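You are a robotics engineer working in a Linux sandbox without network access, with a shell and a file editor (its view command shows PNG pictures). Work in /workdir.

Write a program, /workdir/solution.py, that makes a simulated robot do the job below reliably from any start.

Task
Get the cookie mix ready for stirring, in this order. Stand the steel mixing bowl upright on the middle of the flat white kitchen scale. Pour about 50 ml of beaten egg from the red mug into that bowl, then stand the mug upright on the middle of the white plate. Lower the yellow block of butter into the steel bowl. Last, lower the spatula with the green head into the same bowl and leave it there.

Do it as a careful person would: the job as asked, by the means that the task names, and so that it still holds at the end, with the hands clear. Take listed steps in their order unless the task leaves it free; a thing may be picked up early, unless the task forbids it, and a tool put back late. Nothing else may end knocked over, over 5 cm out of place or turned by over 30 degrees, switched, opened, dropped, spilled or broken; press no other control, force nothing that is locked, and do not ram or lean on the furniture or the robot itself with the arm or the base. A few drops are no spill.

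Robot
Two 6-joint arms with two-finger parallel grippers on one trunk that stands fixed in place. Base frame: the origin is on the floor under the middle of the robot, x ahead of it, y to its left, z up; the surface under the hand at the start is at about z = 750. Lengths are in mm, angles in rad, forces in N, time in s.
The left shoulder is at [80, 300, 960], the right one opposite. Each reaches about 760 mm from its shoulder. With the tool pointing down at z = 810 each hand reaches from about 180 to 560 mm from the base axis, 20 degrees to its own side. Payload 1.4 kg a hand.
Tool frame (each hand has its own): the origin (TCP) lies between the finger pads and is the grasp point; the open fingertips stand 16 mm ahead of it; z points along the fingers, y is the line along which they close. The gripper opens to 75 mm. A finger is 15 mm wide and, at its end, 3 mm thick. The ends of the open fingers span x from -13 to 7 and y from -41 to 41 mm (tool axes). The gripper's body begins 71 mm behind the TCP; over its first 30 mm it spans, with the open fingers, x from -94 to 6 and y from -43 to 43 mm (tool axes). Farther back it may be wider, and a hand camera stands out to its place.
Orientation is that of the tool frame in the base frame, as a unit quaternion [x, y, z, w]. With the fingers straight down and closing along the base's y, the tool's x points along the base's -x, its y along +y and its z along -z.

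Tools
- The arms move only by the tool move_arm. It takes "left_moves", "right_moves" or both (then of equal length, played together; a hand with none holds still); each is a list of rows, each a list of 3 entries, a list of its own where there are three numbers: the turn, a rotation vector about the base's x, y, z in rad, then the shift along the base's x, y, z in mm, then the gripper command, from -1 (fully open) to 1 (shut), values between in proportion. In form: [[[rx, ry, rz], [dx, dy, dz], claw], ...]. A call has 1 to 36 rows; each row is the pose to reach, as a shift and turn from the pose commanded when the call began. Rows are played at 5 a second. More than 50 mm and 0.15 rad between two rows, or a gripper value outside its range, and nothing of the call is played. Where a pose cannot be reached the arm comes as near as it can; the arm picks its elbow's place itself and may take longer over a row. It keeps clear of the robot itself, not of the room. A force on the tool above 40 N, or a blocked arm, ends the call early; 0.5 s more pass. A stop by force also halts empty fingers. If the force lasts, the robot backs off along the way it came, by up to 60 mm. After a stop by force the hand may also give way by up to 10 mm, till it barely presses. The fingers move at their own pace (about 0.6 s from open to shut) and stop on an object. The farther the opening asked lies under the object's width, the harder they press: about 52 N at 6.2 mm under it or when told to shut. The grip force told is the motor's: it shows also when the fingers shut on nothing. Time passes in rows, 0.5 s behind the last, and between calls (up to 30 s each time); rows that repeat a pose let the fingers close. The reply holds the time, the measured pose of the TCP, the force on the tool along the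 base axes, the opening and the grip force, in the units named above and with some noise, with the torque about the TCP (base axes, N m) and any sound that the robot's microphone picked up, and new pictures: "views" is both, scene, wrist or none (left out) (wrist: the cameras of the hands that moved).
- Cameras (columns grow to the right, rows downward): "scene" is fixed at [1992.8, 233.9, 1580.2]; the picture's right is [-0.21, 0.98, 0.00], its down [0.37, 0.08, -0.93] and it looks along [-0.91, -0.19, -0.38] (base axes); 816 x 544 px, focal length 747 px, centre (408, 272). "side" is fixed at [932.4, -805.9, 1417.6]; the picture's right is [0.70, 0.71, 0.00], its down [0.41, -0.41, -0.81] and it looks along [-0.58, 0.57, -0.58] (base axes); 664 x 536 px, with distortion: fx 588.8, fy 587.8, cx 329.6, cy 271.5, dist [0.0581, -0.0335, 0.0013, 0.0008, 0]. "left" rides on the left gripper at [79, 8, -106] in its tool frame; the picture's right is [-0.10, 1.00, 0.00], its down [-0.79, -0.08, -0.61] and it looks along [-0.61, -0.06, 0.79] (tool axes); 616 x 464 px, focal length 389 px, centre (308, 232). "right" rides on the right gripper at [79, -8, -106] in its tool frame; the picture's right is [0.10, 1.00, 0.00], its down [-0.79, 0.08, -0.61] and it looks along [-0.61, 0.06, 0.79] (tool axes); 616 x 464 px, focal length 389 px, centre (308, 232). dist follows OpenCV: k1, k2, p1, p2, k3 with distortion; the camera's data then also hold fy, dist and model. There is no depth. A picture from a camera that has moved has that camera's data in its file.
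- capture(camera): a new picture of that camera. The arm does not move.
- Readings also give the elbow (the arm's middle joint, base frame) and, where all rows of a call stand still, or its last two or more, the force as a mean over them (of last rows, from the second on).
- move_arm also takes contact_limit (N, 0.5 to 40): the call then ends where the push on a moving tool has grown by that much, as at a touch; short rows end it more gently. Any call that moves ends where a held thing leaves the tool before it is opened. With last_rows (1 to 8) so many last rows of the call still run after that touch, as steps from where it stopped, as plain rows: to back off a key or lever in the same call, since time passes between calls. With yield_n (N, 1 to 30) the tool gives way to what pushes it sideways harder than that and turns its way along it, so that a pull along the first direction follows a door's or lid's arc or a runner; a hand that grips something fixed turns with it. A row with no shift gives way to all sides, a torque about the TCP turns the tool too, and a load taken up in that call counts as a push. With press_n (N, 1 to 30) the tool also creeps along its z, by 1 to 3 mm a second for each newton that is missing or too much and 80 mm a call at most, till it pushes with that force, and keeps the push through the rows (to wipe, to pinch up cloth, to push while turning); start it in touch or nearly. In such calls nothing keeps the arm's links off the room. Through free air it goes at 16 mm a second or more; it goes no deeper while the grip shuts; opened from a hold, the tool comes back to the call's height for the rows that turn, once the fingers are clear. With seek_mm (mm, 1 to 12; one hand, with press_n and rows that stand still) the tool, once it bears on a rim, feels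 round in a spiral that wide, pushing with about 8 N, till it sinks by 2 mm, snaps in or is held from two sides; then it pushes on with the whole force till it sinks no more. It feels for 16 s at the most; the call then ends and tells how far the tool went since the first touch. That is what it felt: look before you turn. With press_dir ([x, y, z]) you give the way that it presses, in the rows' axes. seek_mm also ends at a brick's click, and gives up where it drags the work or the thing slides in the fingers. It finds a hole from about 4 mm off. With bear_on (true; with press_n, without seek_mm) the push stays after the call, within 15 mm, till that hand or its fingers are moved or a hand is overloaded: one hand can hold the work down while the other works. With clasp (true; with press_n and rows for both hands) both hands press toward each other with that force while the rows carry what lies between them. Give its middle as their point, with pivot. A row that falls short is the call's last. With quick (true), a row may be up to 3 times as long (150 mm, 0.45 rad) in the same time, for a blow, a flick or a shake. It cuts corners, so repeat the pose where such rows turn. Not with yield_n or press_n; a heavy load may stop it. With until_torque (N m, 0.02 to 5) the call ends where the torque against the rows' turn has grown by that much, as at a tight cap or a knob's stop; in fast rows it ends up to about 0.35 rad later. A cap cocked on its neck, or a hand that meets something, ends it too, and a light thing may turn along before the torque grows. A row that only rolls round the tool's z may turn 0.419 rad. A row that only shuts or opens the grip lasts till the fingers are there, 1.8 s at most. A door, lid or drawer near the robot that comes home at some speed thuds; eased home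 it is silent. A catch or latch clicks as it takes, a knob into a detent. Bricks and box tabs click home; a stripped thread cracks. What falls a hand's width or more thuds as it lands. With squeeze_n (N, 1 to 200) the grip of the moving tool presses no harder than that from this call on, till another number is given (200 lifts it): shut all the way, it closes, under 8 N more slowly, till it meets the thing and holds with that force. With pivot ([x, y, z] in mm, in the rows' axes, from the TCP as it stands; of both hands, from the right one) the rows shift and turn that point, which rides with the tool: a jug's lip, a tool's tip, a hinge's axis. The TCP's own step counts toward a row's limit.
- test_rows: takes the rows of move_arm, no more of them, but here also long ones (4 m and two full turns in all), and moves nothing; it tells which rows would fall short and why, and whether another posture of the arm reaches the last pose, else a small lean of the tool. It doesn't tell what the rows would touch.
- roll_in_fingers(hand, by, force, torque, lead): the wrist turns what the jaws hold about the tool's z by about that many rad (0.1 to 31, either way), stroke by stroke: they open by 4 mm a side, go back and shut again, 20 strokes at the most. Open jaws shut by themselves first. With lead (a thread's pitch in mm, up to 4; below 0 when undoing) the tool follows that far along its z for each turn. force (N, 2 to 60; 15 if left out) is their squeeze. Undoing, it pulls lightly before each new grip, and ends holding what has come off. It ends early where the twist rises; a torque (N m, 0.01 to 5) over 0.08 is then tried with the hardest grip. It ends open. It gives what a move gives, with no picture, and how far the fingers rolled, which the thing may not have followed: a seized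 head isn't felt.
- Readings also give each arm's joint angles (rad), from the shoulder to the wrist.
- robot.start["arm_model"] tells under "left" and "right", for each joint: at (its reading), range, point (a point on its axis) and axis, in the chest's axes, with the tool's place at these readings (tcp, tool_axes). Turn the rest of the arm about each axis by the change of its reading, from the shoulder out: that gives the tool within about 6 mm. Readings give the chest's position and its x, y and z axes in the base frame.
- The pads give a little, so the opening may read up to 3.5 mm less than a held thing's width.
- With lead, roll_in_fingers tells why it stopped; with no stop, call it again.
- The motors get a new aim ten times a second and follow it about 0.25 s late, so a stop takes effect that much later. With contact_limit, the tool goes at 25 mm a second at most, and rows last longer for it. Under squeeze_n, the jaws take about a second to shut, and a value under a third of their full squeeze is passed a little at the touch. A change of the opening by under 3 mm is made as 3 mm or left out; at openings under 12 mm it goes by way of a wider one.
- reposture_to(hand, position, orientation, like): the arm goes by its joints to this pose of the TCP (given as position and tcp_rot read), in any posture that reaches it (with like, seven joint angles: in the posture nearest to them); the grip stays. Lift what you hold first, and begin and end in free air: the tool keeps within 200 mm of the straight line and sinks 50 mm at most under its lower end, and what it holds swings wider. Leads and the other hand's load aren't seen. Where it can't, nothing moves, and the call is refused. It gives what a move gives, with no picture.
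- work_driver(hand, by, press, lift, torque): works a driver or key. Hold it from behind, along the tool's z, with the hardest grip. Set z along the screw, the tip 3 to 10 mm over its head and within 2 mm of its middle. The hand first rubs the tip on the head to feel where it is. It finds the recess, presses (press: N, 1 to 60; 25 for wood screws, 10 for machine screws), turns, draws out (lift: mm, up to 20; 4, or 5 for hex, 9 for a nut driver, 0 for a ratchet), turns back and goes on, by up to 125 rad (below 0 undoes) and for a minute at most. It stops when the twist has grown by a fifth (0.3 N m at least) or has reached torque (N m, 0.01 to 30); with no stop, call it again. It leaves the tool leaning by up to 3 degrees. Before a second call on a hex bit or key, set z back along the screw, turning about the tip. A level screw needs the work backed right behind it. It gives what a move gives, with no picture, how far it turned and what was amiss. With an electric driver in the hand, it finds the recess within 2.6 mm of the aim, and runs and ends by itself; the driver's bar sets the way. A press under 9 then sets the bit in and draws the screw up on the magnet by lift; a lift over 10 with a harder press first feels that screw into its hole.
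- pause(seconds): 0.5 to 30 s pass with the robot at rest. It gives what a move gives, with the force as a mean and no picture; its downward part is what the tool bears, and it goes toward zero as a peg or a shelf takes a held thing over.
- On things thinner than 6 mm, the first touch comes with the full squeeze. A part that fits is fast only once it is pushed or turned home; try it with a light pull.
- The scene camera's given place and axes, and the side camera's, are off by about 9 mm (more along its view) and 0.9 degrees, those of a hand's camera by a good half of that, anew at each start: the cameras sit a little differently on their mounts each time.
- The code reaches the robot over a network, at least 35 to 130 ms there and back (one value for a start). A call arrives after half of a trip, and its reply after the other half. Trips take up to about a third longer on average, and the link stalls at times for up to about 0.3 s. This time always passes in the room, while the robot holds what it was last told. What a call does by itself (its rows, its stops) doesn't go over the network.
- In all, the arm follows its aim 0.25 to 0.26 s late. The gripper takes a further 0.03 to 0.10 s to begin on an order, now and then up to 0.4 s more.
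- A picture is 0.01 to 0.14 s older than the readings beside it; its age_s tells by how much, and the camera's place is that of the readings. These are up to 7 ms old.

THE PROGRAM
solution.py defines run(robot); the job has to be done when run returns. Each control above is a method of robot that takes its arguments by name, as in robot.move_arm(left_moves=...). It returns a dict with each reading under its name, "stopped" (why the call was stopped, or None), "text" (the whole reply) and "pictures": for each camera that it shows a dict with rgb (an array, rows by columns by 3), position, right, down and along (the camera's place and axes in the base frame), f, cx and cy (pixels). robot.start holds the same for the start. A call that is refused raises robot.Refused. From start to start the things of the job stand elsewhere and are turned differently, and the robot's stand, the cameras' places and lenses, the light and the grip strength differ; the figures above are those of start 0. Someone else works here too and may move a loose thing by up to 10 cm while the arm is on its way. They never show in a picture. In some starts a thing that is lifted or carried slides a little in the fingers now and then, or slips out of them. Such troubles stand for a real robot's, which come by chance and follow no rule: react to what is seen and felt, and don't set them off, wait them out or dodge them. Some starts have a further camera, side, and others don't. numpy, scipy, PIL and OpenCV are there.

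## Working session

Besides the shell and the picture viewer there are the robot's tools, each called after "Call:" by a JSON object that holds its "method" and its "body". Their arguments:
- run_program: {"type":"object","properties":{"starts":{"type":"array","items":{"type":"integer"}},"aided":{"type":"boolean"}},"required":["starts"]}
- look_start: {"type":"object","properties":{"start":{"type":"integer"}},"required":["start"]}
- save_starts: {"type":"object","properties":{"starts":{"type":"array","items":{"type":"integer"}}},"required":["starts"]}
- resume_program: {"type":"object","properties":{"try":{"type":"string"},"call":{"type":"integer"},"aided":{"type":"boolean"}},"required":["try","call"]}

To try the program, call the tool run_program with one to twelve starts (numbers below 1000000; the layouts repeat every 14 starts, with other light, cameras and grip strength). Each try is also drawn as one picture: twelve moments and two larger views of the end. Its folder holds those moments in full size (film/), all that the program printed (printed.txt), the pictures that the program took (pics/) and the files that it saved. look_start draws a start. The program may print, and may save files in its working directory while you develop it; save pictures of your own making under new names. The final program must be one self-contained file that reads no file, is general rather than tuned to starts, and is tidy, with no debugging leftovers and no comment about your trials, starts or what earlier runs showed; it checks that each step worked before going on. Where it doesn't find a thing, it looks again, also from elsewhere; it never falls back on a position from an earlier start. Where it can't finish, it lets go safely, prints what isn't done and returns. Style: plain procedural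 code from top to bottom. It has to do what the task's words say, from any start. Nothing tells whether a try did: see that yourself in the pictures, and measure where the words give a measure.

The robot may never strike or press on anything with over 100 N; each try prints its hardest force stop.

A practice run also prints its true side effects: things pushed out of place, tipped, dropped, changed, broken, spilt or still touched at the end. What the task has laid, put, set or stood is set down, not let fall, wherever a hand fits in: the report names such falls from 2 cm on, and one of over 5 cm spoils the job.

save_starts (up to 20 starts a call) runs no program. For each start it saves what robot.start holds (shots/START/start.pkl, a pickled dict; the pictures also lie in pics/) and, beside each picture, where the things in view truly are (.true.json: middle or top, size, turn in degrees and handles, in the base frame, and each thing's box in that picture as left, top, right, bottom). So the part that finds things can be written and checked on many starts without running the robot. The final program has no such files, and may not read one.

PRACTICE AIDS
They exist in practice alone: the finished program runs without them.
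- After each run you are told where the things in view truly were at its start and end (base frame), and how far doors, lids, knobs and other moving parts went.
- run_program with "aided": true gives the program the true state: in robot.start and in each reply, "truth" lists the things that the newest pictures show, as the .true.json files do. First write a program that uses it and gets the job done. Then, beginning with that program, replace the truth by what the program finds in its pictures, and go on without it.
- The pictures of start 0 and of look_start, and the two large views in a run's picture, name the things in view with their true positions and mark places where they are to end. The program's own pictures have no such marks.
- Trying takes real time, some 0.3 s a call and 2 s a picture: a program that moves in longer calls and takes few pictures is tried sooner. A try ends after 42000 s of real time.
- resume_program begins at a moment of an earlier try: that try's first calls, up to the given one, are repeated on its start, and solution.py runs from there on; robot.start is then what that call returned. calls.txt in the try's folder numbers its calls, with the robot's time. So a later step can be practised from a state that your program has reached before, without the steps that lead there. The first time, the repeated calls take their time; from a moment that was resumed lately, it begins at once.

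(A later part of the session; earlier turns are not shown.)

Call:
{"method": "run_program", "body": {"starts": [31033,31035,31010,31011,31012], "aided": false}}

```text
start 31033: the program ran to its end; ended at 346 s after 238 calls; force stops 0; side effects: none; picture: runs/059_start31033/film.png
truly, at the start (base frame, mm): steel mixing bowl middle [520.0, 200.0, 801.0], turned -90.0 degrees; kitchen scale pan top [348.0, 50.0, 768.0], turned -90.0 degrees; mug middle [299.0, -165.0, 797.0], turned -106.0 degrees; side plate middle [302.0, -405.0, 761.0], turned 118.0 degrees; butter middle [308.0, 226.0, 768.0], turned 13.0 degrees; silicone spatula middle [349.0, 452.0, 756.0], turned 52.0 degrees; lid middle [520.0, 420.0, 853.0], turned -80.0 degrees; choc spread jar middle [520.0, 420.0, 805.0], turned -80.0 degrees; kitchen scale middle [330.0, 50.0, 759.0], turned -90.0 degrees; checked tea towel middle [629.0, -157.0, 752.0], its own corners [[570.0, -345.0, 751.0], [569.0, -344.0, 753.0], [824.0, -185.0, 753.0], [825.0, -186.0, 751.0]], 51% lying open; wooden spoon middle [630.0, -425.0, 758.0], turned 2.0 degrees; kitchen scale tare button middle [244.0, -5.0, 769.0], slid to -0.0 (shut 0.0, open 2.0); salt drum lid middle [764.0, 305.0, 928.0], turned -65.0 degrees; salt drum middle [764.0, 305.0, 840.0], turned -65.0 degrees; teaspoon middle [300.0, 700.0, 757.0], turned -90.0 degrees; tablespoon middle [760.0, -356.0, 754.0], turned -174.0 degrees
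truly, at the end (base frame, mm): steel mixing bowl middle [348.0, 46.0, 819.0], turned -112.0 degrees; kitchen scale pan top [348.0, 50.0, 768.0], turned -90.0 degrees; mug middle [289.0, -402.0, 802.0], turned 165.0 degrees; side plate middle [302.0, -405.0, 761.0], turned 118.0 degrees; butter middle [374.0, 74.0, 820.0], turned -39.0 degrees; silicone spatula middle [282.0, 68.0, 857.0], turned -50.0 degrees; lid middle [520.0, 420.0, 853.0], turned -80.0 degrees; choc spread jar middle [520.0, 420.0, 805.0], turned -80.0 degrees; teaspoon middle [300.0, 700.0, 757.0], turned -90.0 degrees; wooden spoon middle [630.0, -425.0, 758.0], turned 2.0 degrees; kitchen scale middle [330.0, 50.0, 759.0], turned -90.0 degrees
truly, parts that move: kitchen scale tare button slides from 0 (shut) to 2 (open) mm: -0 at the start, -0 to -0 on the way, -0 at the end; dial turns from 0 (shut) to 355 (open) degrees: 0 at the start, 0 to 0 on the way, 0 at the end
All steps are done, with 49 g of egg in the bowl.

start 31035: the program ran to its end; ended at 366 s after 239 calls; force stops 0; side effects: none; picture: runs/059_start31035/film.png
truly, at the start (base frame, mm): steel mixing bowl middle [520.0, 150.0, 801.0], turned -90.0 degrees; kitchen scale pan top [348.0, 0.0, 768.0], turned -90.0 degrees; mug middle [314.0, -207.0, 797.0], turned -69.0 degrees; side plate middle [291.0, -425.0, 761.0], turned -73.0 degrees; butter middle [314.0, 177.0, 768.0], turned 150.0 degrees; silicone spatula middle [288.0, 361.0, 756.0], turned 156.0 degrees; lid middle [520.0, 370.0, 853.0], turned -80.0 degrees; choc spread jar middle [520.0, 370.0, 805.0], turned -80.0 degrees; checked tea towel middle [629.0, -207.0, 752.0], its own corners [[570.0, -395.0, 751.0],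 [569.0, -394.0, 753.0], [824.0, -235.0, 753.0], [825.0, -236.0, 751.0]], 51% lying open; kitchen scale tare button middle [244.0, -55.0, 769.0], slid to -0.0 (shut 0.0, open 2.0); kitchen scale middle [330.0, 0.0, 759.0], turned -90.0 degrees; wooden spoon middle [630.0, -475.0, 758.0], turned 2.0 degrees; teaspoon middle [300.0, 650.0, 757.0], turned -90.0 degrees; salt drum lid middle [764.0, 255.0, 928.0], turned -65.0 degrees; salt drum middle [764.0, 255.0, 840.0], turned -65.0 degrees; tablespoon middle [760.0, -406.0, 754.0], turned -174.0 degrees
truly, at the end (base frame, mm): steel mixing bowl middle [347.0, -1.0, 819.0], turned -111.0 degrees; kitchen scale pan top [348.0, 0.0, 768.0], turned -90.0 degrees; mug middle [302.0, -441.0, 802.0], turned -60.0 degrees; side plate middle [291.0, -425.0, 761.0], turned -73.0 degrees; butter middle [380.0, 28.0, 818.0], turned 141.0 degrees; silicone spatula middle [365.0, -81.0, 859.0], turned 130.0 degrees; lid middle [520.0, 370.0, 853.0], turned -80.0 degrees; choc spread jar middle [520.0, 370.0, 805.0], turned -80.0 degrees; teaspoon middle [300.0, 650.0, 757.0], turned -90.0 degrees; wooden spoon middle [630.0, -475.0, 758.0], turned 2.0 degrees; kitchen scale tare button middle [244.0, -55.0, 769.0], slid to -0.0 (shut 0.0, open 2.0); dial middle [500.0, 745.0, 798.0], turned to 0.0 degrees (shut 0.0, open 355.0)
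truly, parts that move: kitchen scale tare button slides from 0 (shut) to 2 (open) mm: -0 at the start, -0 to -0 on the way, -0 at the end; dial turns from 0 (shut) to 355 (open) degrees: 0 at the start, 0 to 0 on the way, 0 at the end
All steps are done, with 51 g of egg in the bowl.

start 31010: the program ran to its end; ended at 355 s after 248 calls; force stops 0; side effects: none; picture: runs/059_start31010/film.png
truly, at the start (base frame, mm): steel mixing bowl middle [570.0, 150.0, 801.0], turned -90.0 degrees; kitchen scale pan top [398.0, 0.0, 768.0], turned -90.0 degrees; mug middle [392.0, -173.0, 797.0], turned -120.0 degrees; side plate middle [351.0, -496.0, 761.0], turned 72.0 degrees; butter middle [256.0, 198.0, 768.0], turned 22.0 degrees; silicone spatula middle [339.0, 364.0, 756.0], turned 8.0 degrees; lid middle [570.0, 370.0, 853.0], turned -80.0 degrees; choc spread jar middle [570.0, 370.0, 805.0], turned -80.0 degrees; kitchen scale tare button middle [294.0, -55.0, 769.0], slid to -0.0 (shut 0.0, open 2.0); kitchen scale middle [380.0, 0.0, 759.0], turned -90.0 degrees; checked tea towel middle [679.0, -207.0, 752.0], its own corners [[620.0, -395.0, 751.0], [619.0, -394.0, 753.0], [874.0, -235.0, 753.0], [875.0, -236.0, 751.0]], 51% lying open; teaspoon middle [350.0, 650.0, 757.0], turned -90.0 degrees; wooden spoon middle [680.0, -475.0, 758.0], turned 2.0 degrees; salt drum lid middle [814.0, 255.0, 928.0], turned -65.0 degrees; salt drum middle [814.0, 255.0, 840.0], turned -65.0 degrees
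truly, at the end (base frame, mm): steel mixing bowl middle [391.0, -3.0, 819.0], turned -111.0 degrees; kitchen scale pan top [398.0, 0.0, 768.0], turned -90.0 degrees; mug middle [335.0, -499.0, 802.0], turned -177.0 degrees; side plate middle [351.0, -496.0, 761.0], turned 72.0 degrees; butter middle [424.0, 28.0, 818.0], turned 140.0 degrees; silicone spatula middle [330.0, 31.0, 858.0], turned -61.0 degrees; lid middle [570.0, 370.0, 853.0], turned -80.0 degrees; choc spread jar middle [570.0, 370.0, 805.0], turned -80.0 degrees; teaspoon middle [350.0, 650.0, 757.0], turned -90.0 degrees; wooden spoon middle [680.0, -475.0, 758.0], turned 2.0 degrees
truly, parts that move: kitchen scale tare button slides from 0 (shut) to 2 (open) mm: -0 at the start, -0 to -0 on the way, -0 at the end; dial turns from 0 (shut) to 355 (open) degrees: 0 at the start, 0 to 0 on the way, 0 at the end
All steps are done, with 50 g of egg in the bowl.

start 31011: the program ran to its end; ended at 340 s after 250 calls; force stops 0; side effects: none; picture: runs/059_start31011/film.png
truly, at the start (base frame, mm): steel mixing bowl middle [620.0, 200.0, 801.0], turned -90.0 degrees; kitchen scale pan top [448.0, 50.0, 768.0], turned -90.0 degrees; mug middle [331.0, -185.0, 797.0], turned -160.0 degrees; side plate middle [383.0, -399.0, 761.0], turned -124.0 degrees; butter middle [313.0, 194.0, 768.0], turned 4.0 degrees; silicone spatula middle [404.0, 422.0, 756.0], turned 8.0 degrees; lid middle [620.0, 420.0, 853.0], turned -80.0 degrees; choc spread jar middle [620.0, 420.0, 805.0], turned -80.0 degrees; kitchen scale middle [430.0, 50.0, 759.0], turned -90.0 degrees; kitchen scale tare button middle [344.0, -5.0, 769.0], slid to -0.0 (shut 0.0, open 2.0); checked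 tea towel middle [729.0, -157.0, 752.0], its own corners [[670.0, -345.0, 751.0], [669.0, -344.0, 753.0], [924.0, -185.0, 753.0], [925.0, -186.0, 751.0]], 51% lying open; wooden spoon middle [730.0, -425.0, 758.0], turned 2.0 degrees; teaspoon middle [400.0, 700.0, 757.0], turned -90.0 degrees
truly, at the end (base frame, mm): steel mixing bowl middle [443.0, 48.0, 819.0], turned -108.0 degrees; kitchen scale pan top [448.0, 50.0, 768.0], turned -90.0 degrees; mug middle [371.0, -393.0, 802.0], turned 149.0 degrees; side plate middle [383.0, -399.0, 761.0], turned -124.0 degrees; butter middle [415.0, 29.0, 819.0], turned -42.0 degrees; silicone spatula middle [425.0, 120.0, 856.0], turned -39.0 degrees; lid middle [620.0, 420.0, 853.0], turned -80.0 degrees; choc spread jar middle [620.0, 420.0, 805.0], turned -80.0 degrees; teaspoon middle [400.0, 700.0, 757.0], turned -90.0 degrees; kitchen scale middle [430.0, 50.0, 759.0], turned -90.0 degrees
truly, parts that move: kitchen scale tare button slides from 0 (shut) to 2 (open) mm: -0 at the start, -0 to -0 on the way, -0 at the end
All steps are done, with 54 g of egg in the bowl.

start 31012: the program ran to its end; ended at 336 s after 229 calls; force stops 0; side effects: none; picture: runs/059_start31012/film.png
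truly, at the start (base frame, mm): steel mixing bowl middle [570.0, 150.0, 801.0], turned -90.0 degrees; kitchen scale pan top [398.0, 0.0, 768.0], turned -90.0 degrees; mug middle [358.0, -193.0, 797.0], turned 29.0 degrees; side plate middle [320.0, -472.0, 761.0], turned 112.0 degrees; butter middle [262.0, 153.0, 768.0], turned 130.0 degrees; silicone spatula middle [307.0, 408.0, 756.0], turned 39.0 degrees; lid middle [570.0, 370.0, 853.0], turned -80.0 degrees; choc spread jar middle [570.0, 370.0, 805.0], turned -80.0 degrees; kitchen scale tare button middle [294.0, -55.0, 769.0], slid to -0.0 (shut 0.0, open 2.0); kitchen scale middle [380.0, 0.0, 759.0], turned -90.0 degrees; checked tea towel middle [679.0, -207.0, 752.0], its own corners [[620.0, -395.0, 751.0], [619.0, -394.0, 753.0], [874.0, -235.0, 753.0], [875.0, -236.0, 751.0]], 51% lying open; teaspoon middle [350.0, 650.0, 757.0], turned -90.0 degrees; wooden spoon middle [680.0, -475.0, 758.0], turned 2.0 degrees; salt drum lid middle [814.0, 255.0, 928.0], turned -65.0 degrees; salt drum middle [814.0, 255.0, 840.0], turned -65.0 degrees
truly, at the end (base frame, mm): steel mixing bowl middle [395.0, -3.0, 819.0], turned -107.0 degrees; kitchen scale pan top [398.0, 0.0, 768.0], turned -90.0 degrees; mug middle [336.0, -487.0, 802.0], turned -43.0 degrees; side plate middle [320.0, -472.0, 761.0], turned 113.0 degrees; butter middle [429.0, 30.0, 817.0], turned 137.0 degrees; silicone spatula middle [336.0, 42.0, 858.0], turned -74.0 degrees; lid middle [570.0, 370.0, 853.0], turned -80.0 degrees; teaspoon middle [350.0, 650.0, 757.0], turned -90.0 degrees; choc spread jar middle [570.0, 370.0, 805.0], turned -80.0 degrees; kitchen scale tare button middle [294.0, -55.0, 769.0], slid to -0.0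 (shut 0.0, open 2.0)
truly, parts that move: kitchen scale tare button slides from 0 (shut) to 2 (open) mm: -0 at the start, -0 to -0 on the way, -0 at the end; dial turns from 0 (shut) to 355 (open) degrees: 0 at the start, 0 to 0 on the way, 0 at the end
All steps are done, with 50 g of egg in the bowl.
```

View /workdir/runs/059_start31033/film.png

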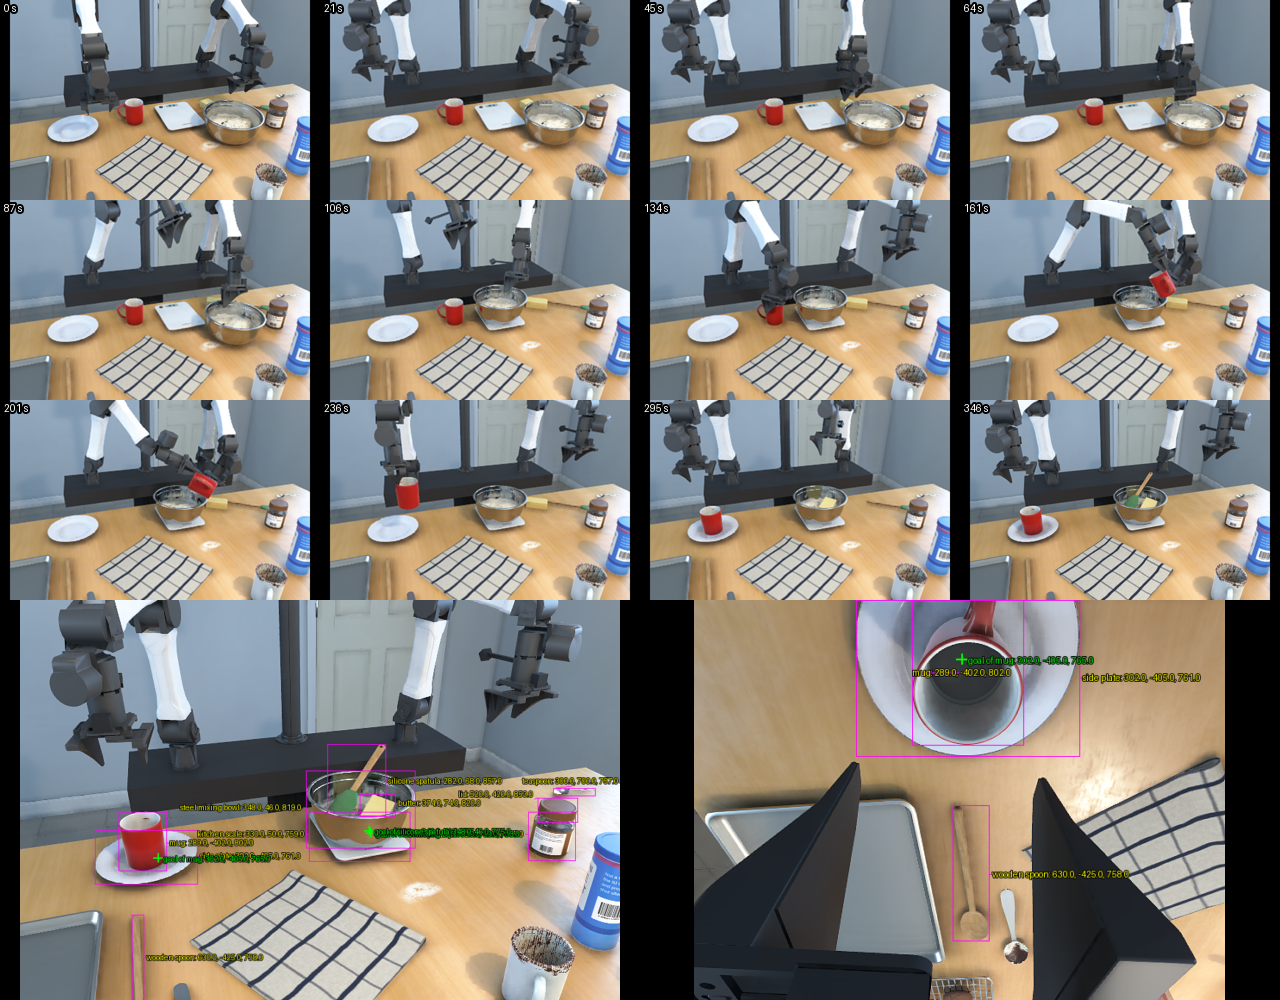

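```bash
cd /workdir && cmp solution.py tmp/final_v3.py && ls runs/059_start31035/film && cat tmp/mp.py
```

```text
00_0s.png
01_27s.png
02_47s.png
03_70s.png
04_88s.png
05_114s.png
06_137s.png
07_176s.png
08_206s.png
09_257s.png
10_301s.png
11_366s.png
# mp.py cols width file...
import sys,cv2,numpy as np
cols,w=int(sys.argv[1]),int(sys.argv[2]); ims=[]
for f in sys.argv[3:]:
    im=cv2.imread(f); im=cv2.resize(im,(w,int(w*0.753)),interpolation=cv2.INTER_AREA); cv2.putText(im,'/'.join(f.split('/')[-3::2])[4:],(3,14),0,0.45,(0,255,255),1); ims.append(im)
while len(ims)%cols: ims.append(0*ims[0])
cv2.imwrite('/workdir/tmp/m.png',np.vstack([np.hstack(ims[i:i+cols]) for i in range(0,len(ims),cols)]))
```

Call:
{"method": "run_program", "body": {"starts": [31013,31014,31015,31017,31018], "aided": false}}

```text
start 31013: the program ran to its end; ended at 341 s after 243 calls; force stops 0; side effects: none; picture: runs/060_start31013/film.png
truly, at the start (base frame, mm): steel mixing bowl middle [570.0, 200.0, 801.0], turned -90.0 degrees; kitchen scale pan top [398.0, 50.0, 768.0], turned -90.0 degrees; mug middle [307.0, -137.0, 797.0], turned 151.0 degrees; side plate middle [348.0, -410.0, 761.0], turned 67.0 degrees; butter middle [326.0, 248.0, 768.0], turned -7.0 degrees; silicone spatula middle [337.0, 429.0, 756.0], turned -51.0 degrees; lid middle [570.0, 420.0, 853.0], turned -80.0 degrees; choc spread jar middle [570.0, 420.0, 805.0], turned -80.0 degrees; kitchen scale middle [380.0, 50.0, 759.0], turned -90.0 degrees; kitchen scale tare button middle [294.0, -5.0, 769.0], slid to -0.0 (shut 0.0, open 2.0); checked tea towel middle [679.0, -157.0, 752.0], its own corners [[620.0, -345.0, 751.0], [619.0, -344.0, 753.0], [874.0, -185.0, 753.0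], [875.0, -186.0, 751.0]], 51% lying open; wooden spoon middle [680.0, -425.0, 758.0], turned 2.0 degrees; teaspoon middle [350.0, 700.0, 757.0], turned -90.0 degrees; salt drum lid middle [814.0, 305.0, 928.0], turned -65.0 degrees; salt drum middle [814.0, 305.0, 840.0], turned -65.0 degrees
truly, at the end (base frame, mm): steel mixing bowl middle [393.0, 51.0, 819.0], turned -109.0 degrees; kitchen scale pan top [398.0, 50.0, 768.0], turned -90.0 degrees; mug middle [333.0, -404.0, 802.0], turned 158.0 degrees; side plate middle [348.0, -410.0, 761.0], turned 67.0 degrees; butter middle [374.0, 22.0, 820.0], turned -40.0 degrees; silicone spatula middle [373.0, 120.0, 855.0], turned -38.0 degrees; lid middle [570.0, 420.0, 853.0], turned -80.0 degrees; choc spread jar middle [570.0, 420.0, 805.0], turned -80.0 degrees; teaspoon middle [350.0, 700.0, 757.0], turned -90.0 degrees; kitchen scale middle [380.0, 50.0, 759.0], turned -90.0 degrees
truly, parts that move: kitchen scale tare button slides from 0 (shut) to 2 (open) mm: -0 at the start, -0 to -0 on the way, -0 at the end
All steps are done, with 48 g of egg in the bowl.

start 31014: the program ran to its end; ended at 322 s after 232 calls; force stops 0; side effects: none; picture: runs/060_start31014/film.png
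truly, at the start (base frame, mm): steel mixing bowl middle [570.0, 250.0, 801.0], turned -90.0 degrees; kitchen scale pan top [398.0, 100.0, 768.0], turned -90.0 degrees; mug middle [293.0, -89.0, 797.0], turned 49.0 degrees; side plate middle [387.0, -330.0, 761.0], turned -90.0 degrees; butter middle [320.0, 273.0, 768.0], turned -148.0 degrees; silicone spatula middle [380.0, 400.0, 756.0], turned 0.0 degrees; kitchen scale middle [380.0, 100.0, 759.0], turned -90.0 degrees; lid middle [570.0, 470.0, 853.0], turned -80.0 degrees; choc spread jar middle [570.0, 470.0, 805.0], turned -80.0 degrees; kitchen scale tare button middle [294.0, 45.0, 769.0], slid to -0.0 (shut 0.0, open 2.0); wooden spoon middle [680.0, -375.0, 758.0], turned 2.0 degrees; checked tea towel middle [679.0, -107.0, 752.0], its own corners [[620.0, -295.0, 751.0], [619.0, -294.0, 753.0], [874.0, -135.0, 753.0], [875.0, -136.0, 751.0]], 51% lying open; salt drum lid middle [814.0, 355.0, 928.0], turned -65.0 degrees; salt drum middle [814.0, 355.0, 840.0], turned -65.0 degrees; baking tray middle [700.0, -565.0, 759.0], turned 0.0 degrees; teaspoon middle [350.0, 750.0, 757.0], turned -90.0 degrees
truly, at the end (base frame, mm): steel mixing bowl middle [395.0, 95.0, 819.0], turned -109.0 degrees; kitchen scale pan top [398.0, 100.0, 768.0], turned -90.0 degrees; mug middle [407.0, -334.0, 802.0], turned -12.0 degrees; side plate middle [387.0, -330.0, 761.0], turned -90.0 degrees; butter middle [363.0, 80.0, 820.0], turned 139.0 degrees; silicone spatula middle [376.0, 160.0, 853.0], turned -38.0 degrees; lid middle [570.0, 470.0, 853.0], turned -80.0 degrees; choc spread jar middle [570.0, 470.0, 805.0], turned -80.0 degrees; teaspoon middle [350.0, 750.0, 757.0], turned -90.0 degrees;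 kitchen scale middle [380.0, 100.0, 759.0], turned -90.0 degrees; kitchen scale tare button middle [294.0, 45.0, 769.0], slid to -0.0 (shut 0.0, open 2.0); wooden spoon middle [680.0, -375.0, 758.0], turned 2.0 degrees
truly, parts that move: kitchen scale tare button slides from 0 (shut) to 2 (open) mm: -0 at the start, -0 to -0 on the way, -0 at the end
All steps are done, with 51 g of egg in the bowl.

start 31015: the program ran to its end; ended at 309 s after 219 calls; force stops 0; side effects: none; picture: runs/060_start31015/film.png
truly, at the start (base frame, mm): steel mixing bowl middle [570.0, 250.0, 801.0], turned -90.0 degrees; kitchen scale pan top [398.0, 100.0, 768.0], turned -90.0 degrees; mug middle [332.0, -65.0, 797.0], turned -150.0 degrees; side plate middle [330.0, -397.0, 761.0], turned -142.0 degrees; butter middle [316.0, 302.0, 768.0], turned 106.0 degrees; silicone spatula middle [345.0, 439.0, 756.0], turned -7.0 degrees; kitchen scale middle [380.0, 100.0, 759.0], turned -90.0 degrees; lid middle [570.0, 470.0, 853.0], turned -80.0 degrees; choc spread jar middle [570.0, 470.0, 805.0], turned -80.0 degrees; kitchen scale tare button middle [294.0, 45.0, 769.0], slid to -0.0 (shut 0.0, open 2.0); wooden spoon middle [680.0, -375.0, 758.0], turned 2.0 degrees; checked tea towel middle [679.0, -107.0, 752.0], its own corners [[620.0, -295.0, 751.0], [619.0, -294.0, 753.0], [874.0, -135.0, 753.0], [875.0, -136.0, 751.0]], 51% lying open; salt drum lid middle [814.0, 355.0, 928.0], turned -65.0 degrees; salt drum middle [814.0, 355.0, 840.0], turned -65.0 degrees; baking tray middle [700.0, -565.0, 759.0], turned 0.0 degrees
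truly, at the end (base frame, mm): steel mixing bowl middle [396.0, 94.0, 819.0], turned -110.0 degrees; kitchen scale pan top [398.0, 100.0, 768.0], turned -90.0 degrees; mug middle [315.0, -395.0, 802.0], turned 170.0 degrees; side plate middle [330.0, -397.0, 761.0], turned -142.0 degrees; butter middle [368.0, 76.0, 820.0], turned 139.0 degrees; silicone spatula middle [377.0, 162.0, 854.0], turned -38.0 degrees; lid middle [570.0, 470.0, 853.0], turned -80.0 degrees; choc spread jar middle [570.0, 470.0, 805.0], turned -80.0 degrees; teaspoon middle [350.0, 750.0, 757.0], turned -90.0 degrees; kitchen scale middle [380.0, 100.0, 759.0], turned -90.0 degrees; kitchen scale tare button middle [294.0, 45.0, 769.0], slid to -0.0 (shut 0.0, open 2.0); wooden spoon middle [680.0, -375.0, 758.0], turned 2.0 degrees
truly, parts that move: kitchen scale tare button slides from 0 (shut) to 2 (open) mm: -0 at the start, -0 to -0 on the way, -0 at the end; dial turns from 0 (shut) to 355 (open) degrees: 0 at the start, 0 to 0 on the way, 0 at the end
All steps are done, with 51 g of egg in the bowl.

start 31017: the program ran to its end; ended at 324 s after 223 calls; force stops 0; side effects: none; picture: runs/060_start31017/film.png
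truly, at the start (base frame, mm): steel mixing bowl middle [620.0, 250.0, 801.0], turned -90.0 degrees; kitchen scale pan top [448.0, 100.0, 768.0], turned -90.0 degrees; mug middle [420.0, -77.0, 797.0], turned 25.0 degrees; side plate middle [383.0, -336.0, 761.0], turned 72.0 degrees; butter middle [415.0, 324.0, 768.0], turned 64.0 degrees; silicone spatula middle [451.0, 519.0, 756.0], turned 57.0 degrees; kitchen scale middle [430.0, 100.0, 759.0], turned -90.0 degrees; lid middle [620.0, 470.0, 853.0], turned -80.0 degrees; kitchen scale tare button middle [344.0, 45.0, 769.0], slid to -0.0 (shut 0.0, open 2.0); choc spread jar middle [620.0, 470.0, 805.0], turned -80.0 degrees; wooden spoon middle [730.0, -375.0, 758.0], turned 2.0 degrees; checked tea towel middle [729.0, -107.0, 752.0], its own corners [[670.0, -295.0, 751.0], [669.0, -294.0, 753.0], [924.0, -135.0, 753.0], [925.0, -136.0, 751.0]], 51% lying open; teaspoon middle [400.0, 750.0, 757.0], turned -90.0 degrees
truly, at the end (base frame, mm): steel mixing bowl middle [443.0, 94.0, 819.0], turned -105.0 degrees; kitchen scale pan top [448.0, 100.0, 768.0], turned -90.0 degrees; mug middle [404.0, -337.0, 802.0], turned -5.0 degrees; side plate middle [383.0, -336.0, 761.0], turned 72.0 degrees; butter middle [451.0, 129.0, 821.0], turned -18.0 degrees; silicone spatula middle [384.0, 75.0, 854.0], turned -19.0 degrees; lid middle [620.0, 470.0, 853.0], turned -80.0 degrees; choc spread jar middle [620.0, 470.0, 805.0], turned -80.0 degrees; teaspoon middle [400.0, 750.0, 757.0], turned -90.0 degrees; kitchen scale middle [430.0, 100.0, 759.0], turned -90.0 degrees; kitchen scale tare button middle [344.0, 45.0, 769.0], slid to -0.0 (shut 0.0, open 2.0)
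truly, parts that move: kitchen scale tare button slides from 0 (shut) to 2 (open) mm: -0 at the start, -0 to -0 on the way, -0 at the end; dial turns from 0 (shut) to 355 (open) degrees: 0 at the start, 0 to 0 on the way, 0 at the end
All steps are done, with 51 g of egg in the bowl.

start 31018: the program ran to its end; ended at 330 s after 239 calls; force stops 0; side effects: spilled 17 ml or g; something was spilt; picture: runs/060_start31018/film.png
truly, at the start (base frame, mm): steel mixing bowl middle [570.0, 200.0, 801.0], turned -90.0 degrees; kitchen scale pan top [398.0, 50.0, 768.0], turned -90.0 degrees; mug middle [355.0, -148.0, 797.0], turned 147.0 degrees; side plate middle [349.0, -408.0, 761.0], turned -158.0 degrees; butter middle [260.0, 254.0, 768.0], turned 22.0 degrees; silicone spatula middle [405.0, 423.0, 756.0], turned -91.0 degrees; lid middle [570.0, 420.0, 853.0], turned -80.0 degrees; choc spread jar middle [570.0, 420.0, 805.0], turned -80.0 degrees; kitchen scale middle [380.0, 50.0, 759.0], turned -90.0 degrees; kitchen scale tare button middle [294.0, -5.0, 769.0], slid to -0.0 (shut 0.0, open 2.0); checked tea towel middle [679.0, -157.0, 752.0], its own corners [[620.0, -345.0, 751.0], [619.0, -344.0, 753.0], [874.0, -185.0, 753.0], [875.0, -186.0, 751.0]], 51% lying open; wooden spoon middle [680.0, -425.0, 758.0], turned 2.0 degrees; teaspoon middle [350.0, 700.0, 757.0], turned -90.0 degrees; salt drum lid middle [814.0, 305.0, 928.0], turned -65.0 degrees; salt drum middle [814.0, 305.0, 840.0], turned -65.0 degrees
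truly, at the end (base frame, mm): steel mixing bowl middle [396.0, 46.0, 819.0], turned -110.0 degrees; kitchen scale pan top [398.0, 50.0, 768.0], turned -90.0 degrees; mug middle [338.0, -400.0, 802.0], turned 150.0 degrees; side plate middle [349.0, -408.0, 761.0], turned -158.0 degrees; butter middle [243.0, -74.0, 768.0], turned 38.0 degrees; silicone spatula middle [464.0, 20.0, 858.0], turned 132.0 degrees; lid middle [570.0, 420.0, 853.0], turned -80.0 degrees; choc spread jar middle [570.0, 420.0, 805.0], turned -80.0 degrees; teaspoon middle [350.0, 700.0, 757.0], turned -90.0 degrees; kitchen scale middle [380.0, 50.0, 759.0], turned -90.0 degrees
truly, parts that move: kitchen scale tare button slides from 0 (shut) to 2 (open) mm: -0 at the start, -0 to -0 on the way, -0 at the end
All steps are done, with 49 g of egg in the bowl.
```

View /workdir/runs/060_start31018/film.png

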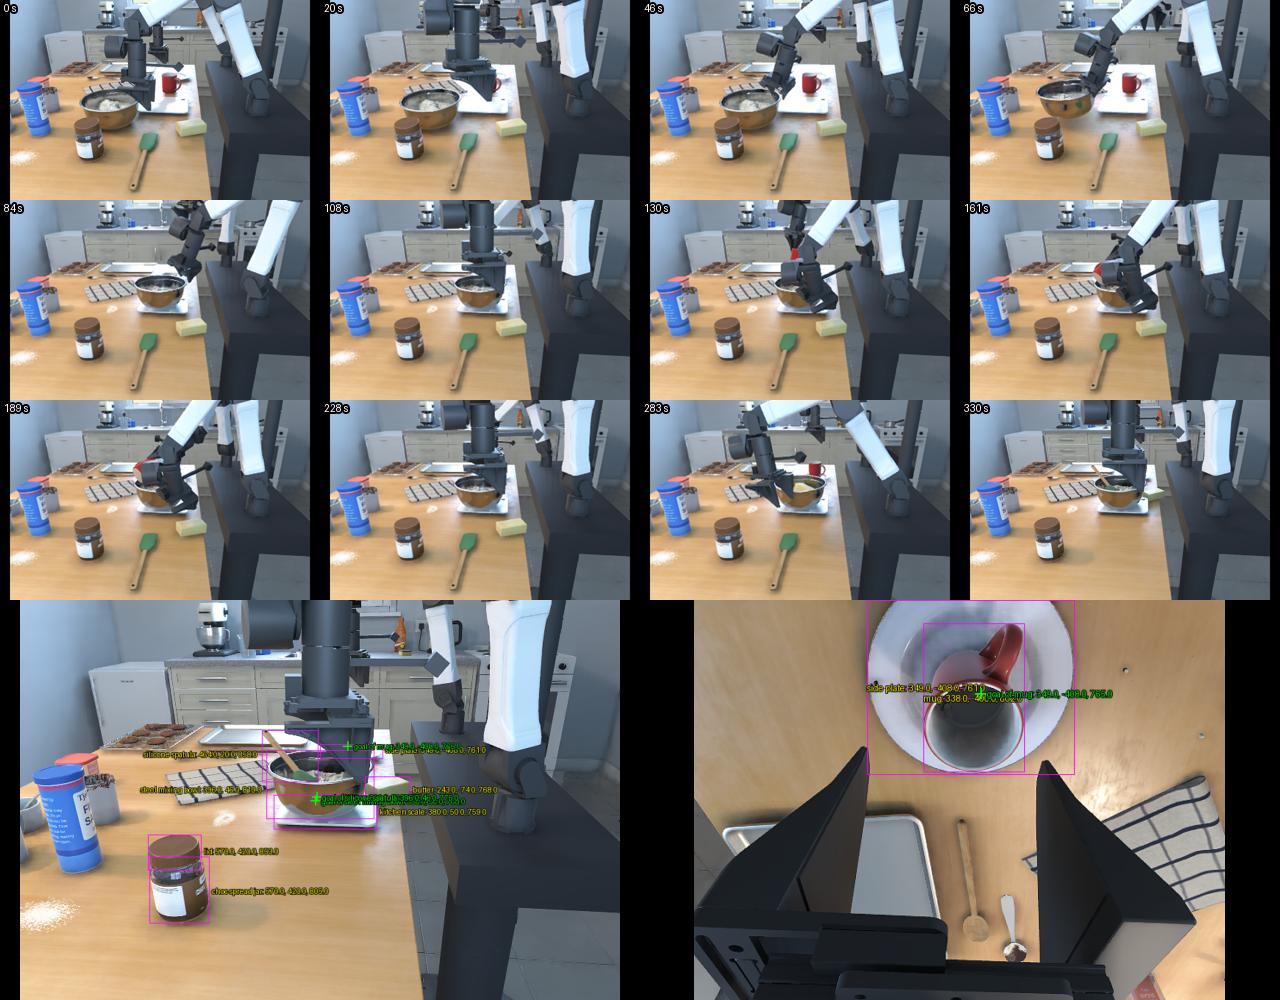

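```bash
cd /workdir && awk '$1>165{printf "%s:%s:%s ", $1,$2,substr($4,1,1); if (NF>4) printf "[%s] ", $0}' runs/060_start31018/calls.txt; echo; ls runs/060_start31018/pics | grep png | tail -22 | tr '\n' ' '; ls runs/060_start31018/film
```

```text
166:205.1:p 167:205.1:c 168:206.6:p 169:206.7:c 170:208.1:p 171:208.2:c 172:209.7:p 173:209.8:c 174:212.9:m 175:216.3:m 176:219.7:m 177:223.4:m 178:223.5:c 179:225.2:m 180:225.3:c 181:227.7:m 182:228.7:m 183:230.7:m 184:232.3:m 185:233.9:m 186:235.1:m 187:237.0:m 188:238.9:m 189:239.0:c 190:240.9:m 191:243.3:m 192:243.5:c 193:246.7:m 194:246.8:c 195:248.8:m 196:248.9:c 197:251.7:m 198:252.8:m 199:254.0:m 200:257.4:m 201:260.3:m 202:263.4:m 203:263.5:c 204:266.4:m 205:267.3:m 206:268.3:m 207:270.1:m 208:271.1:m 209:272.7:m 210:274.7:m 211:277.3:m 212:277.4:c 213:280.4:m 214:282.9:m 215:282.9:c 216:287.9:m 217:288.0:c 218:290.5:m 219:290.6:c 220:292.7:m 221:294.1:m 222:295.9:m 223:300.9:m 224:305.5:m 225:305.6:c 226:308.1:m 227:309.9:m 228:310.8:m 229:312.0:m 230:314.0:m 231:316.6:m 232:316.7:c 233:319.7:m 234:322.9:m 235:323.0:c 236:326.2:m 237:328.0:m 238:328.1:c 239:330.0:m 
187_left.png 189_left.png 191_left.png 195_left.png 197_left.png 199_left.png 201_left.png 207_right.png 209_right.png 219_right.png 223_left.png 225_left.png 227_left.png 235_left.png 245_left.png 249_left.png 251_left.png 253_left.png 260_left.png 267_left.png 271_left.png 274_right.png 00_0s.png
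01_20s.png
02_46s.png
03_66s.png
04_84s.png
05_108s.png
06_130s.png
07_161s.png
08_189s.png
09_228s.png
10_283s.png
11_330s.png
```

```bash
cd /workdir && d=runs/060_start31018/pics; python3 tmp/mp.py 3 520 $d/235_left.png $d/245_left.png $d/249_left.png $d/253_left.png $d/260_left.png $d/267_left.png $d/271_left.png runs/060_start31018/film/10_283s.png runs/060_start31018/film/11_330s.png
```

```text
(no output)
```

View /workdir/tmp/m.png

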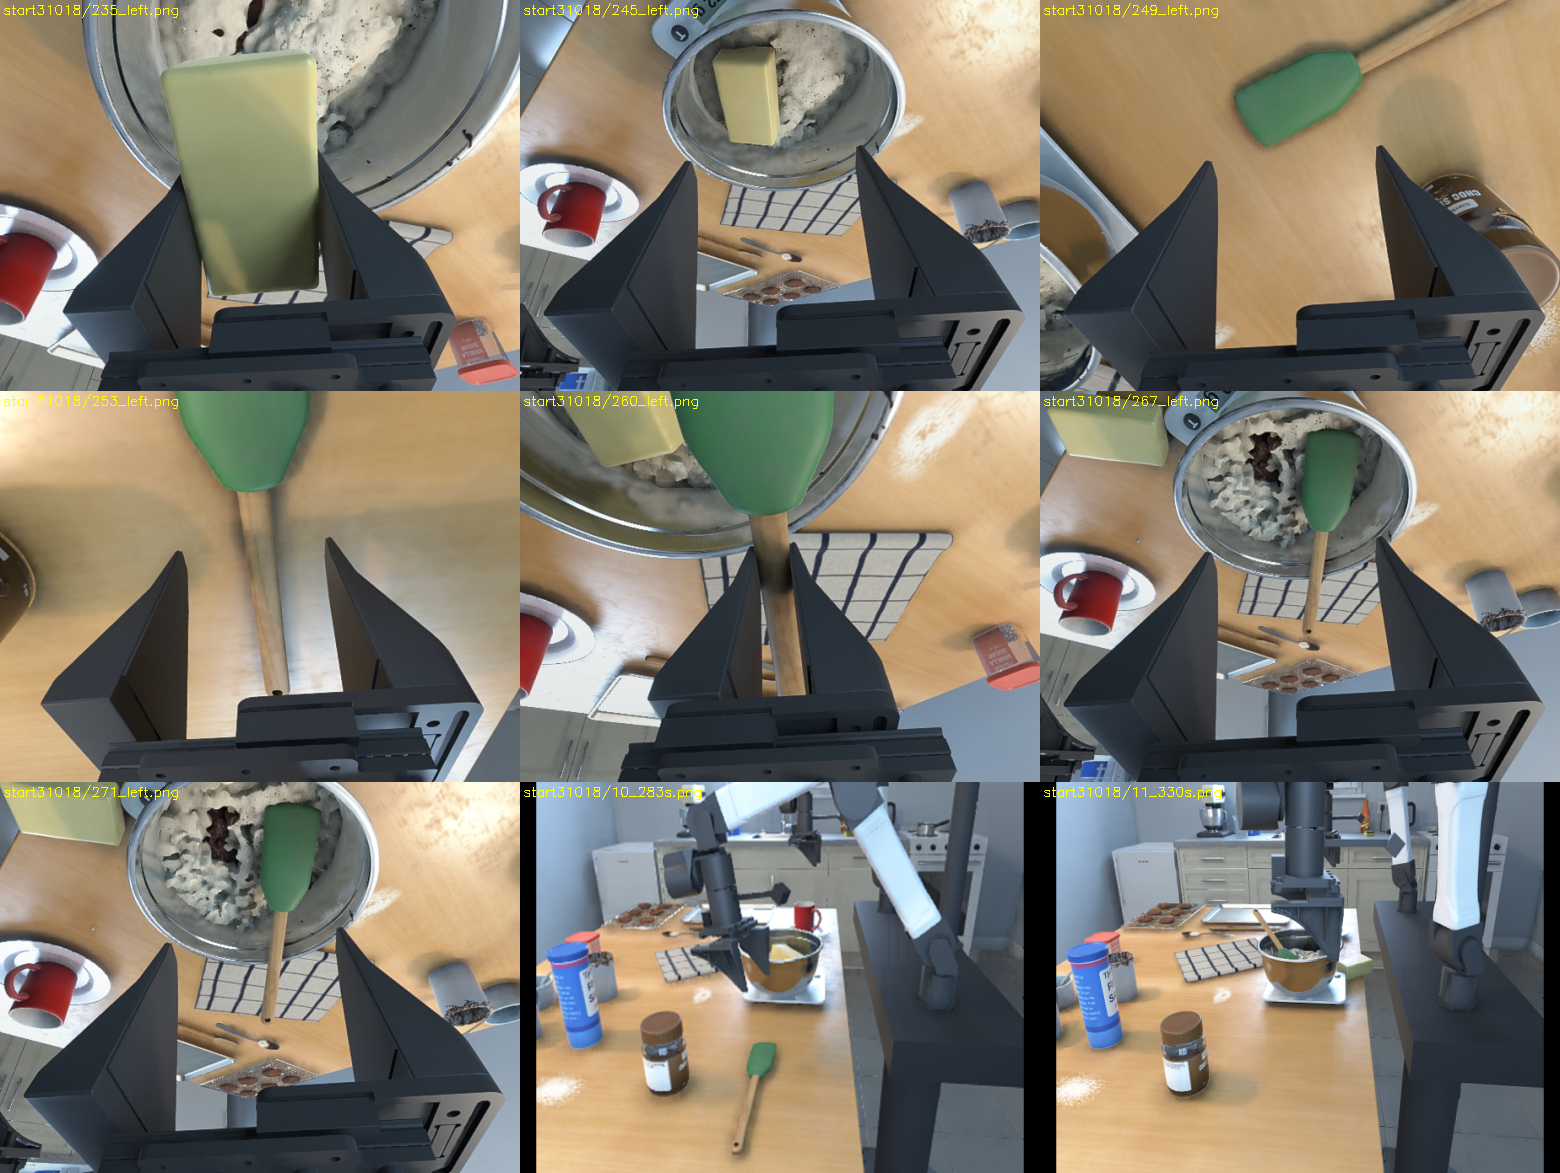

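```bash
cd /workdir && cat > solution.py <<'EOF'
def run(robot):
    def show(tag, r):
        print(tag, r['time_s'], r.get('stopped'), r['left_position'], r['left_contact_force'], r['left_width'])
    def things(r):
        for t in r.get('truth') or []:
            n = t.get('name', '')
            if any(k in n for k in ('butter', 'spatula', 'bowl')): print('   ', {k: v for k, v in t.items() if k in ('name', 'centre', 'yaw', 'tilt', 'foot_top_z')})
    show('start', robot.start)
    r = robot.capture(camera='left'); print(str(r.get('truth'))[:1500])
    robot.capture(camera='scene')
    show('pause', robot.pause(seconds=1.0))
    r = robot.capture(camera='left')
EOF
```

```text
(no output)
```

Call:
{"method": "resume_program", "body": {"try": "060_start31018", "call": 227, "aided": true}}

```text
start 31018: the program ran to its end; ended at 312 s after 4 calls; force stops 0; side effects: spilled 17 ml or g; bowl scraper is still touched; something was spilt; picture: runs/061_start31018/film.png
truly, at the start (base frame, mm): steel mixing bowl middle [570.0, 200.0, 801.0], turned -90.0 degrees; kitchen scale pan top [398.0, 50.0, 768.0], turned -90.0 degrees; mug middle [355.0, -148.0, 797.0], turned 147.0 degrees; side plate middle [349.0, -408.0, 761.0], turned -158.0 degrees; butter middle [260.0, 254.0, 768.0], turned 22.0 degrees; silicone spatula middle [405.0, 423.0, 756.0], turned -91.0 degrees; lid middle [570.0, 420.0, 853.0], turned -80.0 degrees; choc spread jar middle [570.0, 420.0, 805.0], turned -80.0 degrees; kitchen scale middle [380.0, 50.0, 759.0], turned -90.0 degrees; kitchen scale tare button middle [294.0, -5.0, 769.0], slid to -0.0 (shut 0.0, open 2.0); checked tea towel middle [679.0, -157.0, 752.0], its own corners [[620.0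, -345.0, 751.0], [619.0, -344.0, 753.0], [874.0, -185.0, 753.0], [875.0, -186.0, 751.0]], 51% lying open; wooden spoon middle [680.0, -425.0, 758.0], turned 2.0 degrees; teaspoon middle [350.0, 700.0, 757.0], turned -90.0 degrees; salt drum lid middle [814.0, 305.0, 928.0], turned -65.0 degrees; salt drum middle [814.0, 305.0, 840.0], turned -65.0 degrees
truly, at the end (base frame, mm): steel mixing bowl middle [396.0, 46.0, 819.0], turned -110.0 degrees; kitchen scale pan top [398.0, 50.0, 768.0], turned -90.0 degrees; mug middle [338.0, -400.0, 802.0], turned 150.0 degrees; side plate middle [349.0, -408.0, 761.0], turned -158.0 degrees; butter middle [243.0, -74.0, 768.0], turned 38.0 degrees; silicone spatula middle [465.0, 19.0, 863.0], turned 130.0 degrees; kitchen scale middle [380.0, 50.0, 759.0], turned -90.0 degrees; kitchen scale tare button middle [294.0, -5.0, 769.0], slid to -0.0 (shut 0.0, open 2.0); checked tea towel middle [679.0, -157.0, 752.0], its own corners [[620.0, -345.0, 751.0], [619.0, -344.0, 753.0], [874.0, -185.0, 753.0], [875.0, -186.0, 751.0]], 51% lying open; lid middle [570.0, 420.0, 853.0], turned -80.0 degrees; choc spread jar middle [570.0, 420.0, 805.0], turned -80.0 degrees; chocolate-smeared mug middle [895.0, 108.0, 798.0], turned -39.0 degrees
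truly, parts that move: kitchen scale tare button slides from 0 (shut) to 2 (open) mm: -0 at the start, -0 to -0 on the way, -0 at the end
start 309.9 None [463.0, 28.8, 869.8] [4.0, -2.3, 0.5] 15.4
[{'name': 'steel mixing bowl', 'centre': [396.0, 46.0, 819.0], 'size': [234.0, 234.0, 101.0], 'yaw': -110.0, 'tilt': 0, 'foot_top_z': [768.0, 869.0]}, {'name': 'kitchen scale pan', 'top': [398.0, 50.0, 768.0], 'size': [146.0, 140.0], 'yaw': -90.0}, {'name': 'mug', 'centre': [338.0, -400.0, 802.0], 'size': [116.0, 78.0, 95.0], 'yaw': 150.0, 'tilt': 0, 'foot_top_z': [755.0, 850.0], 'handles': [[291.0, -374.0, 810.0]]}, {'name': 'side plate', 'centre': [349.0, -408.0, 761.0], 'size': [200.0, 200.0, 22.0], 'yaw': -158.0, 'tilt': 0, 'foot_top_z': [750.0, 772.0]}, {'name': 'butter', 'centre': [243.0, -74.0, 768.0], 'size': [100.0, 55.0, 36.0], 'yaw': 38.0, 'tilt': 0, 'foot_top_z': [750.0, 786.0]}, {'name': 'silicone spatula', 'centre': [465.0, 19.0, 863.0], 'size': [266.0, 54.0, 13.0], 'yaw': 130.0, 'tilt': 26, 'foot_top_z': [799.0, 927.0], 'handles': [[493.0, -14.0, 885.0]]}, {'name': 'kitchen scale', 'centre': [380.0, 50.0, 759.0], 'size': [170.0, 220.0, 18.0], 'yaw': -90.0, 'tilt': 0, 'foot_top_z': [750.0, 768.0]}, {'name': 'kitchen scale tare button', 'centre': [294.0, -5.0, 769.0], 'handles': [[294.0, -5.0, 771.0]], 'moves': 'slides', 'axis': [0.0, 0.0, -1.0], 'now': -0.0, 'shut_open': [0.0, 2.0]}, {'name': 'checked tea towel', 'centre': [679.0, -157.0, 752.0], 'corners': [[875.0, -186.0, 751.0], [738.0, 30.0, 756.0], [483.0, -126.0, 756.0], [620.0, -345.0, 751.0]], 'top_z': 762.0, 'own_corners': [[620.0, -345.0, 751.0], [619.0, -344.0, 753.0], [874.0, -185.0, 753.0], [875.0, 
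pause 311.6 None [463.0, 28.9, 869.7] [3.0, -3.6, 1.0] 15.4
```

```bash
cd /workdir && cat > solution.py <<'EOF'
def run(robot):
    def show(tag, r):
        print(tag, r['time_s'], r.get('stopped'), r.get('left_position'), r.get('left_contact_force'), r.get('left_width'))
    def things(r):
        for t in r.get('truth') or []:
            if t['name'] in ('butter', 'silicone spatula', 'steel mixing bowl'): print('   ', t['name'][:7], t['centre'], t['yaw'], t['tilt'], t['foot_top_z'])
    show('start', robot.start)
    things(robot.capture(camera='left'))
    things(robot.capture(camera='scene'))
    show('pause', robot.pause(seconds=2.0))
    things(robot.capture(camera='left'))
    for k in range(4):
        show('down', robot.move_arm(left_moves=[[[0,0,0],[0,0,-4],1.0]]*2))
        things(robot.capture(camera='left'))
EOF
```

```text
(no output)
```

Call:
{"method": "resume_program", "body": {"try": "060_start31018", "call": 226, "aided": true}}

```text
start 31018: the program ran to its end; ended at 315 s after 12 calls; force stops 0; side effects: spilled 17 ml or g; bowl scraper is still touched; something was spilt; picture: runs/062_start31018/film.png
truly, at the start (base frame, mm): steel mixing bowl middle [570.0, 200.0, 801.0], turned -90.0 degrees; kitchen scale pan top [398.0, 50.0, 768.0], turned -90.0 degrees; mug middle [355.0, -148.0, 797.0], turned 147.0 degrees; side plate middle [349.0, -408.0, 761.0], turned -158.0 degrees; butter middle [260.0, 254.0, 768.0], turned 22.0 degrees; silicone spatula middle [405.0, 423.0, 756.0], turned -91.0 degrees; lid middle [570.0, 420.0, 853.0], turned -80.0 degrees; choc spread jar middle [570.0, 420.0, 805.0], turned -80.0 degrees; kitchen scale middle [380.0, 50.0, 759.0], turned -90.0 degrees;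 kitchen scale tare button middle [294.0, -5.0, 769.0], slid to -0.0 (shut 0.0, open 2.0); checked tea towel middle [679.0, -157.0, 752.0], its own corners [[620.0, -345.0, 751.0], [619.0, -344.0, 753.0], [874.0, -185.0, 753.0], [875.0, -186.0, 751.0]], 51% lying open; wooden spoon middle [680.0, -425.0, 758.0], turned 2.0 degrees; teaspoon middle [350.0, 700.0, 757.0], turned -90.0 degrees; salt drum lid middle [814.0, 305.0, 928.0], turned -65.0 degrees; salt drum middle [814.0, 305.0, 840.0], turned -65.0 degrees
truly, at the end (base frame, mm): steel mixing bowl middle [396.0, 46.0, 819.0], turned -110.0 degrees; kitchen scale pan top [398.0, 50.0, 768.0], turned -90.0 degrees; mug middle [338.0, -400.0, 802.0], turned 150.0 degrees; side plate middle [349.0, -408.0, 761.0], turned -158.0 degrees; butter middle [243.0, -74.0, 768.0], turned 38.0 degrees; silicone spatula middle [463.0, 18.0, 862.0], turned 130.0 degrees; kitchen scale middle [380.0, 50.0, 759.0], turned -90.0 degrees; kitchen scale tare button middle [294.0, -5.0, 769.0], slid to -0.0 (shut 0.0, open 2.0); checked tea towel middle [679.0, -157.0, 752.0], its own corners [[620.0, -345.0, 751.0], [619.0, -344.0, 753.0], [874.0, -185.0, 753.0], [875.0, -186.0, 751.0]], 51% lying open; lid middle [570.0, 420.0, 853.0], turned -80.0 degrees; choc spread jar middle [570.0, 420.0, 805.0], turned -80.0 degrees; chocolate-smeared mug middle [895.0, 108.0, 798.0], turned -39.0 degrees
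truly, parts that move: kitchen scale tare button slides from 0 (shut) to 2 (open) mm: -0 at the start, -0 to -0 on the way, -0 at the end
start 308.1 None [461.1, 28.1, 878.6] [4.8, -2.8, -0.5] 15.4
    steel m [396.0, 46.0, 819.0] -110.0 0 [768.0, 869.0]
    butter [243.0, -74.0, 768.0] 38.0 0 [750.0, 786.0]
    silicon [463.0, 18.0, 871.0] 130.0 24 [811.0, 932.0]
    steel m [396.0, 46.0, 819.0] -110.0 0 [768.0, 869.0]
    butter [243.0, -74.0, 768.0] 38.0 0 [750.0, 786.0]
    silicon [463.0, 18.0, 871.0] 130.0 24 [811.0, 932.0]
pause 310.8 None [461.0, 28.2, 878.6] [4.9, -3.5, -0.8] 15.4
    steel m [396.0, 46.0, 819.0] -110.0 0 [768.0, 869.0]
    butter [243.0, -74.0, 768.0] 38.0 0 [750.0, 786.0]
    silicon [463.0, 19.0, 871.0] 130.0 24 [811.0, 932.0]
down 311.9 None [461.1, 28.4, 876.1] [4.6, -3.5, 1.0] 15.4
    steel m [396.0, 46.0, 819.0] -110.0 0 [768.0, 869.0]
    butter [243.0, -74.0, 768.0] 38.0 0 [750.0, 786.0]
    silicon [462.0, 19.0, 869.0] 130.0 24 [808.0, 930.0]
down 312.9 None [461.0, 28.6, 873.7] [3.4, -2.1, 0.6] 15.4
    steel m [396.0, 46.0, 819.0] -110.0 0 [768.0, 869.0]
    butter [243.0, -74.0, 768.0] 38.0 0 [750.0, 786.0]
    silicon [463.0, 19.0, 867.0] 130.0 24 [805.0, 928.0]
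down 314.0 None [461.2, 28.3, 871.5] [2.6, -0.8, 1.7] 15.4
    steel m [396.0, 46.0, 819.0] -110.0 0 [768.0, 869.0]
    butter [243.0, -74.0, 768.0] 38.0 0 [750.0, 786.0]
    silicon [463.0, 19.0, 865.0] 130.0 25 [803.0, 926.0]
down 315.0 None [461.2, 28.1, 868.5] [2.0, -0.4, 1.4] 15.4
    steel m [396.0, 46.0, 819.0] -110.0 0 [768.0, 869.0]
    butter [243.0, -74.0, 768.0] 38.0 0 [750.0, 786.0]
    silicon [463.0, 18.0, 862.0] 130.0 25 [799.0, 924.0]
```

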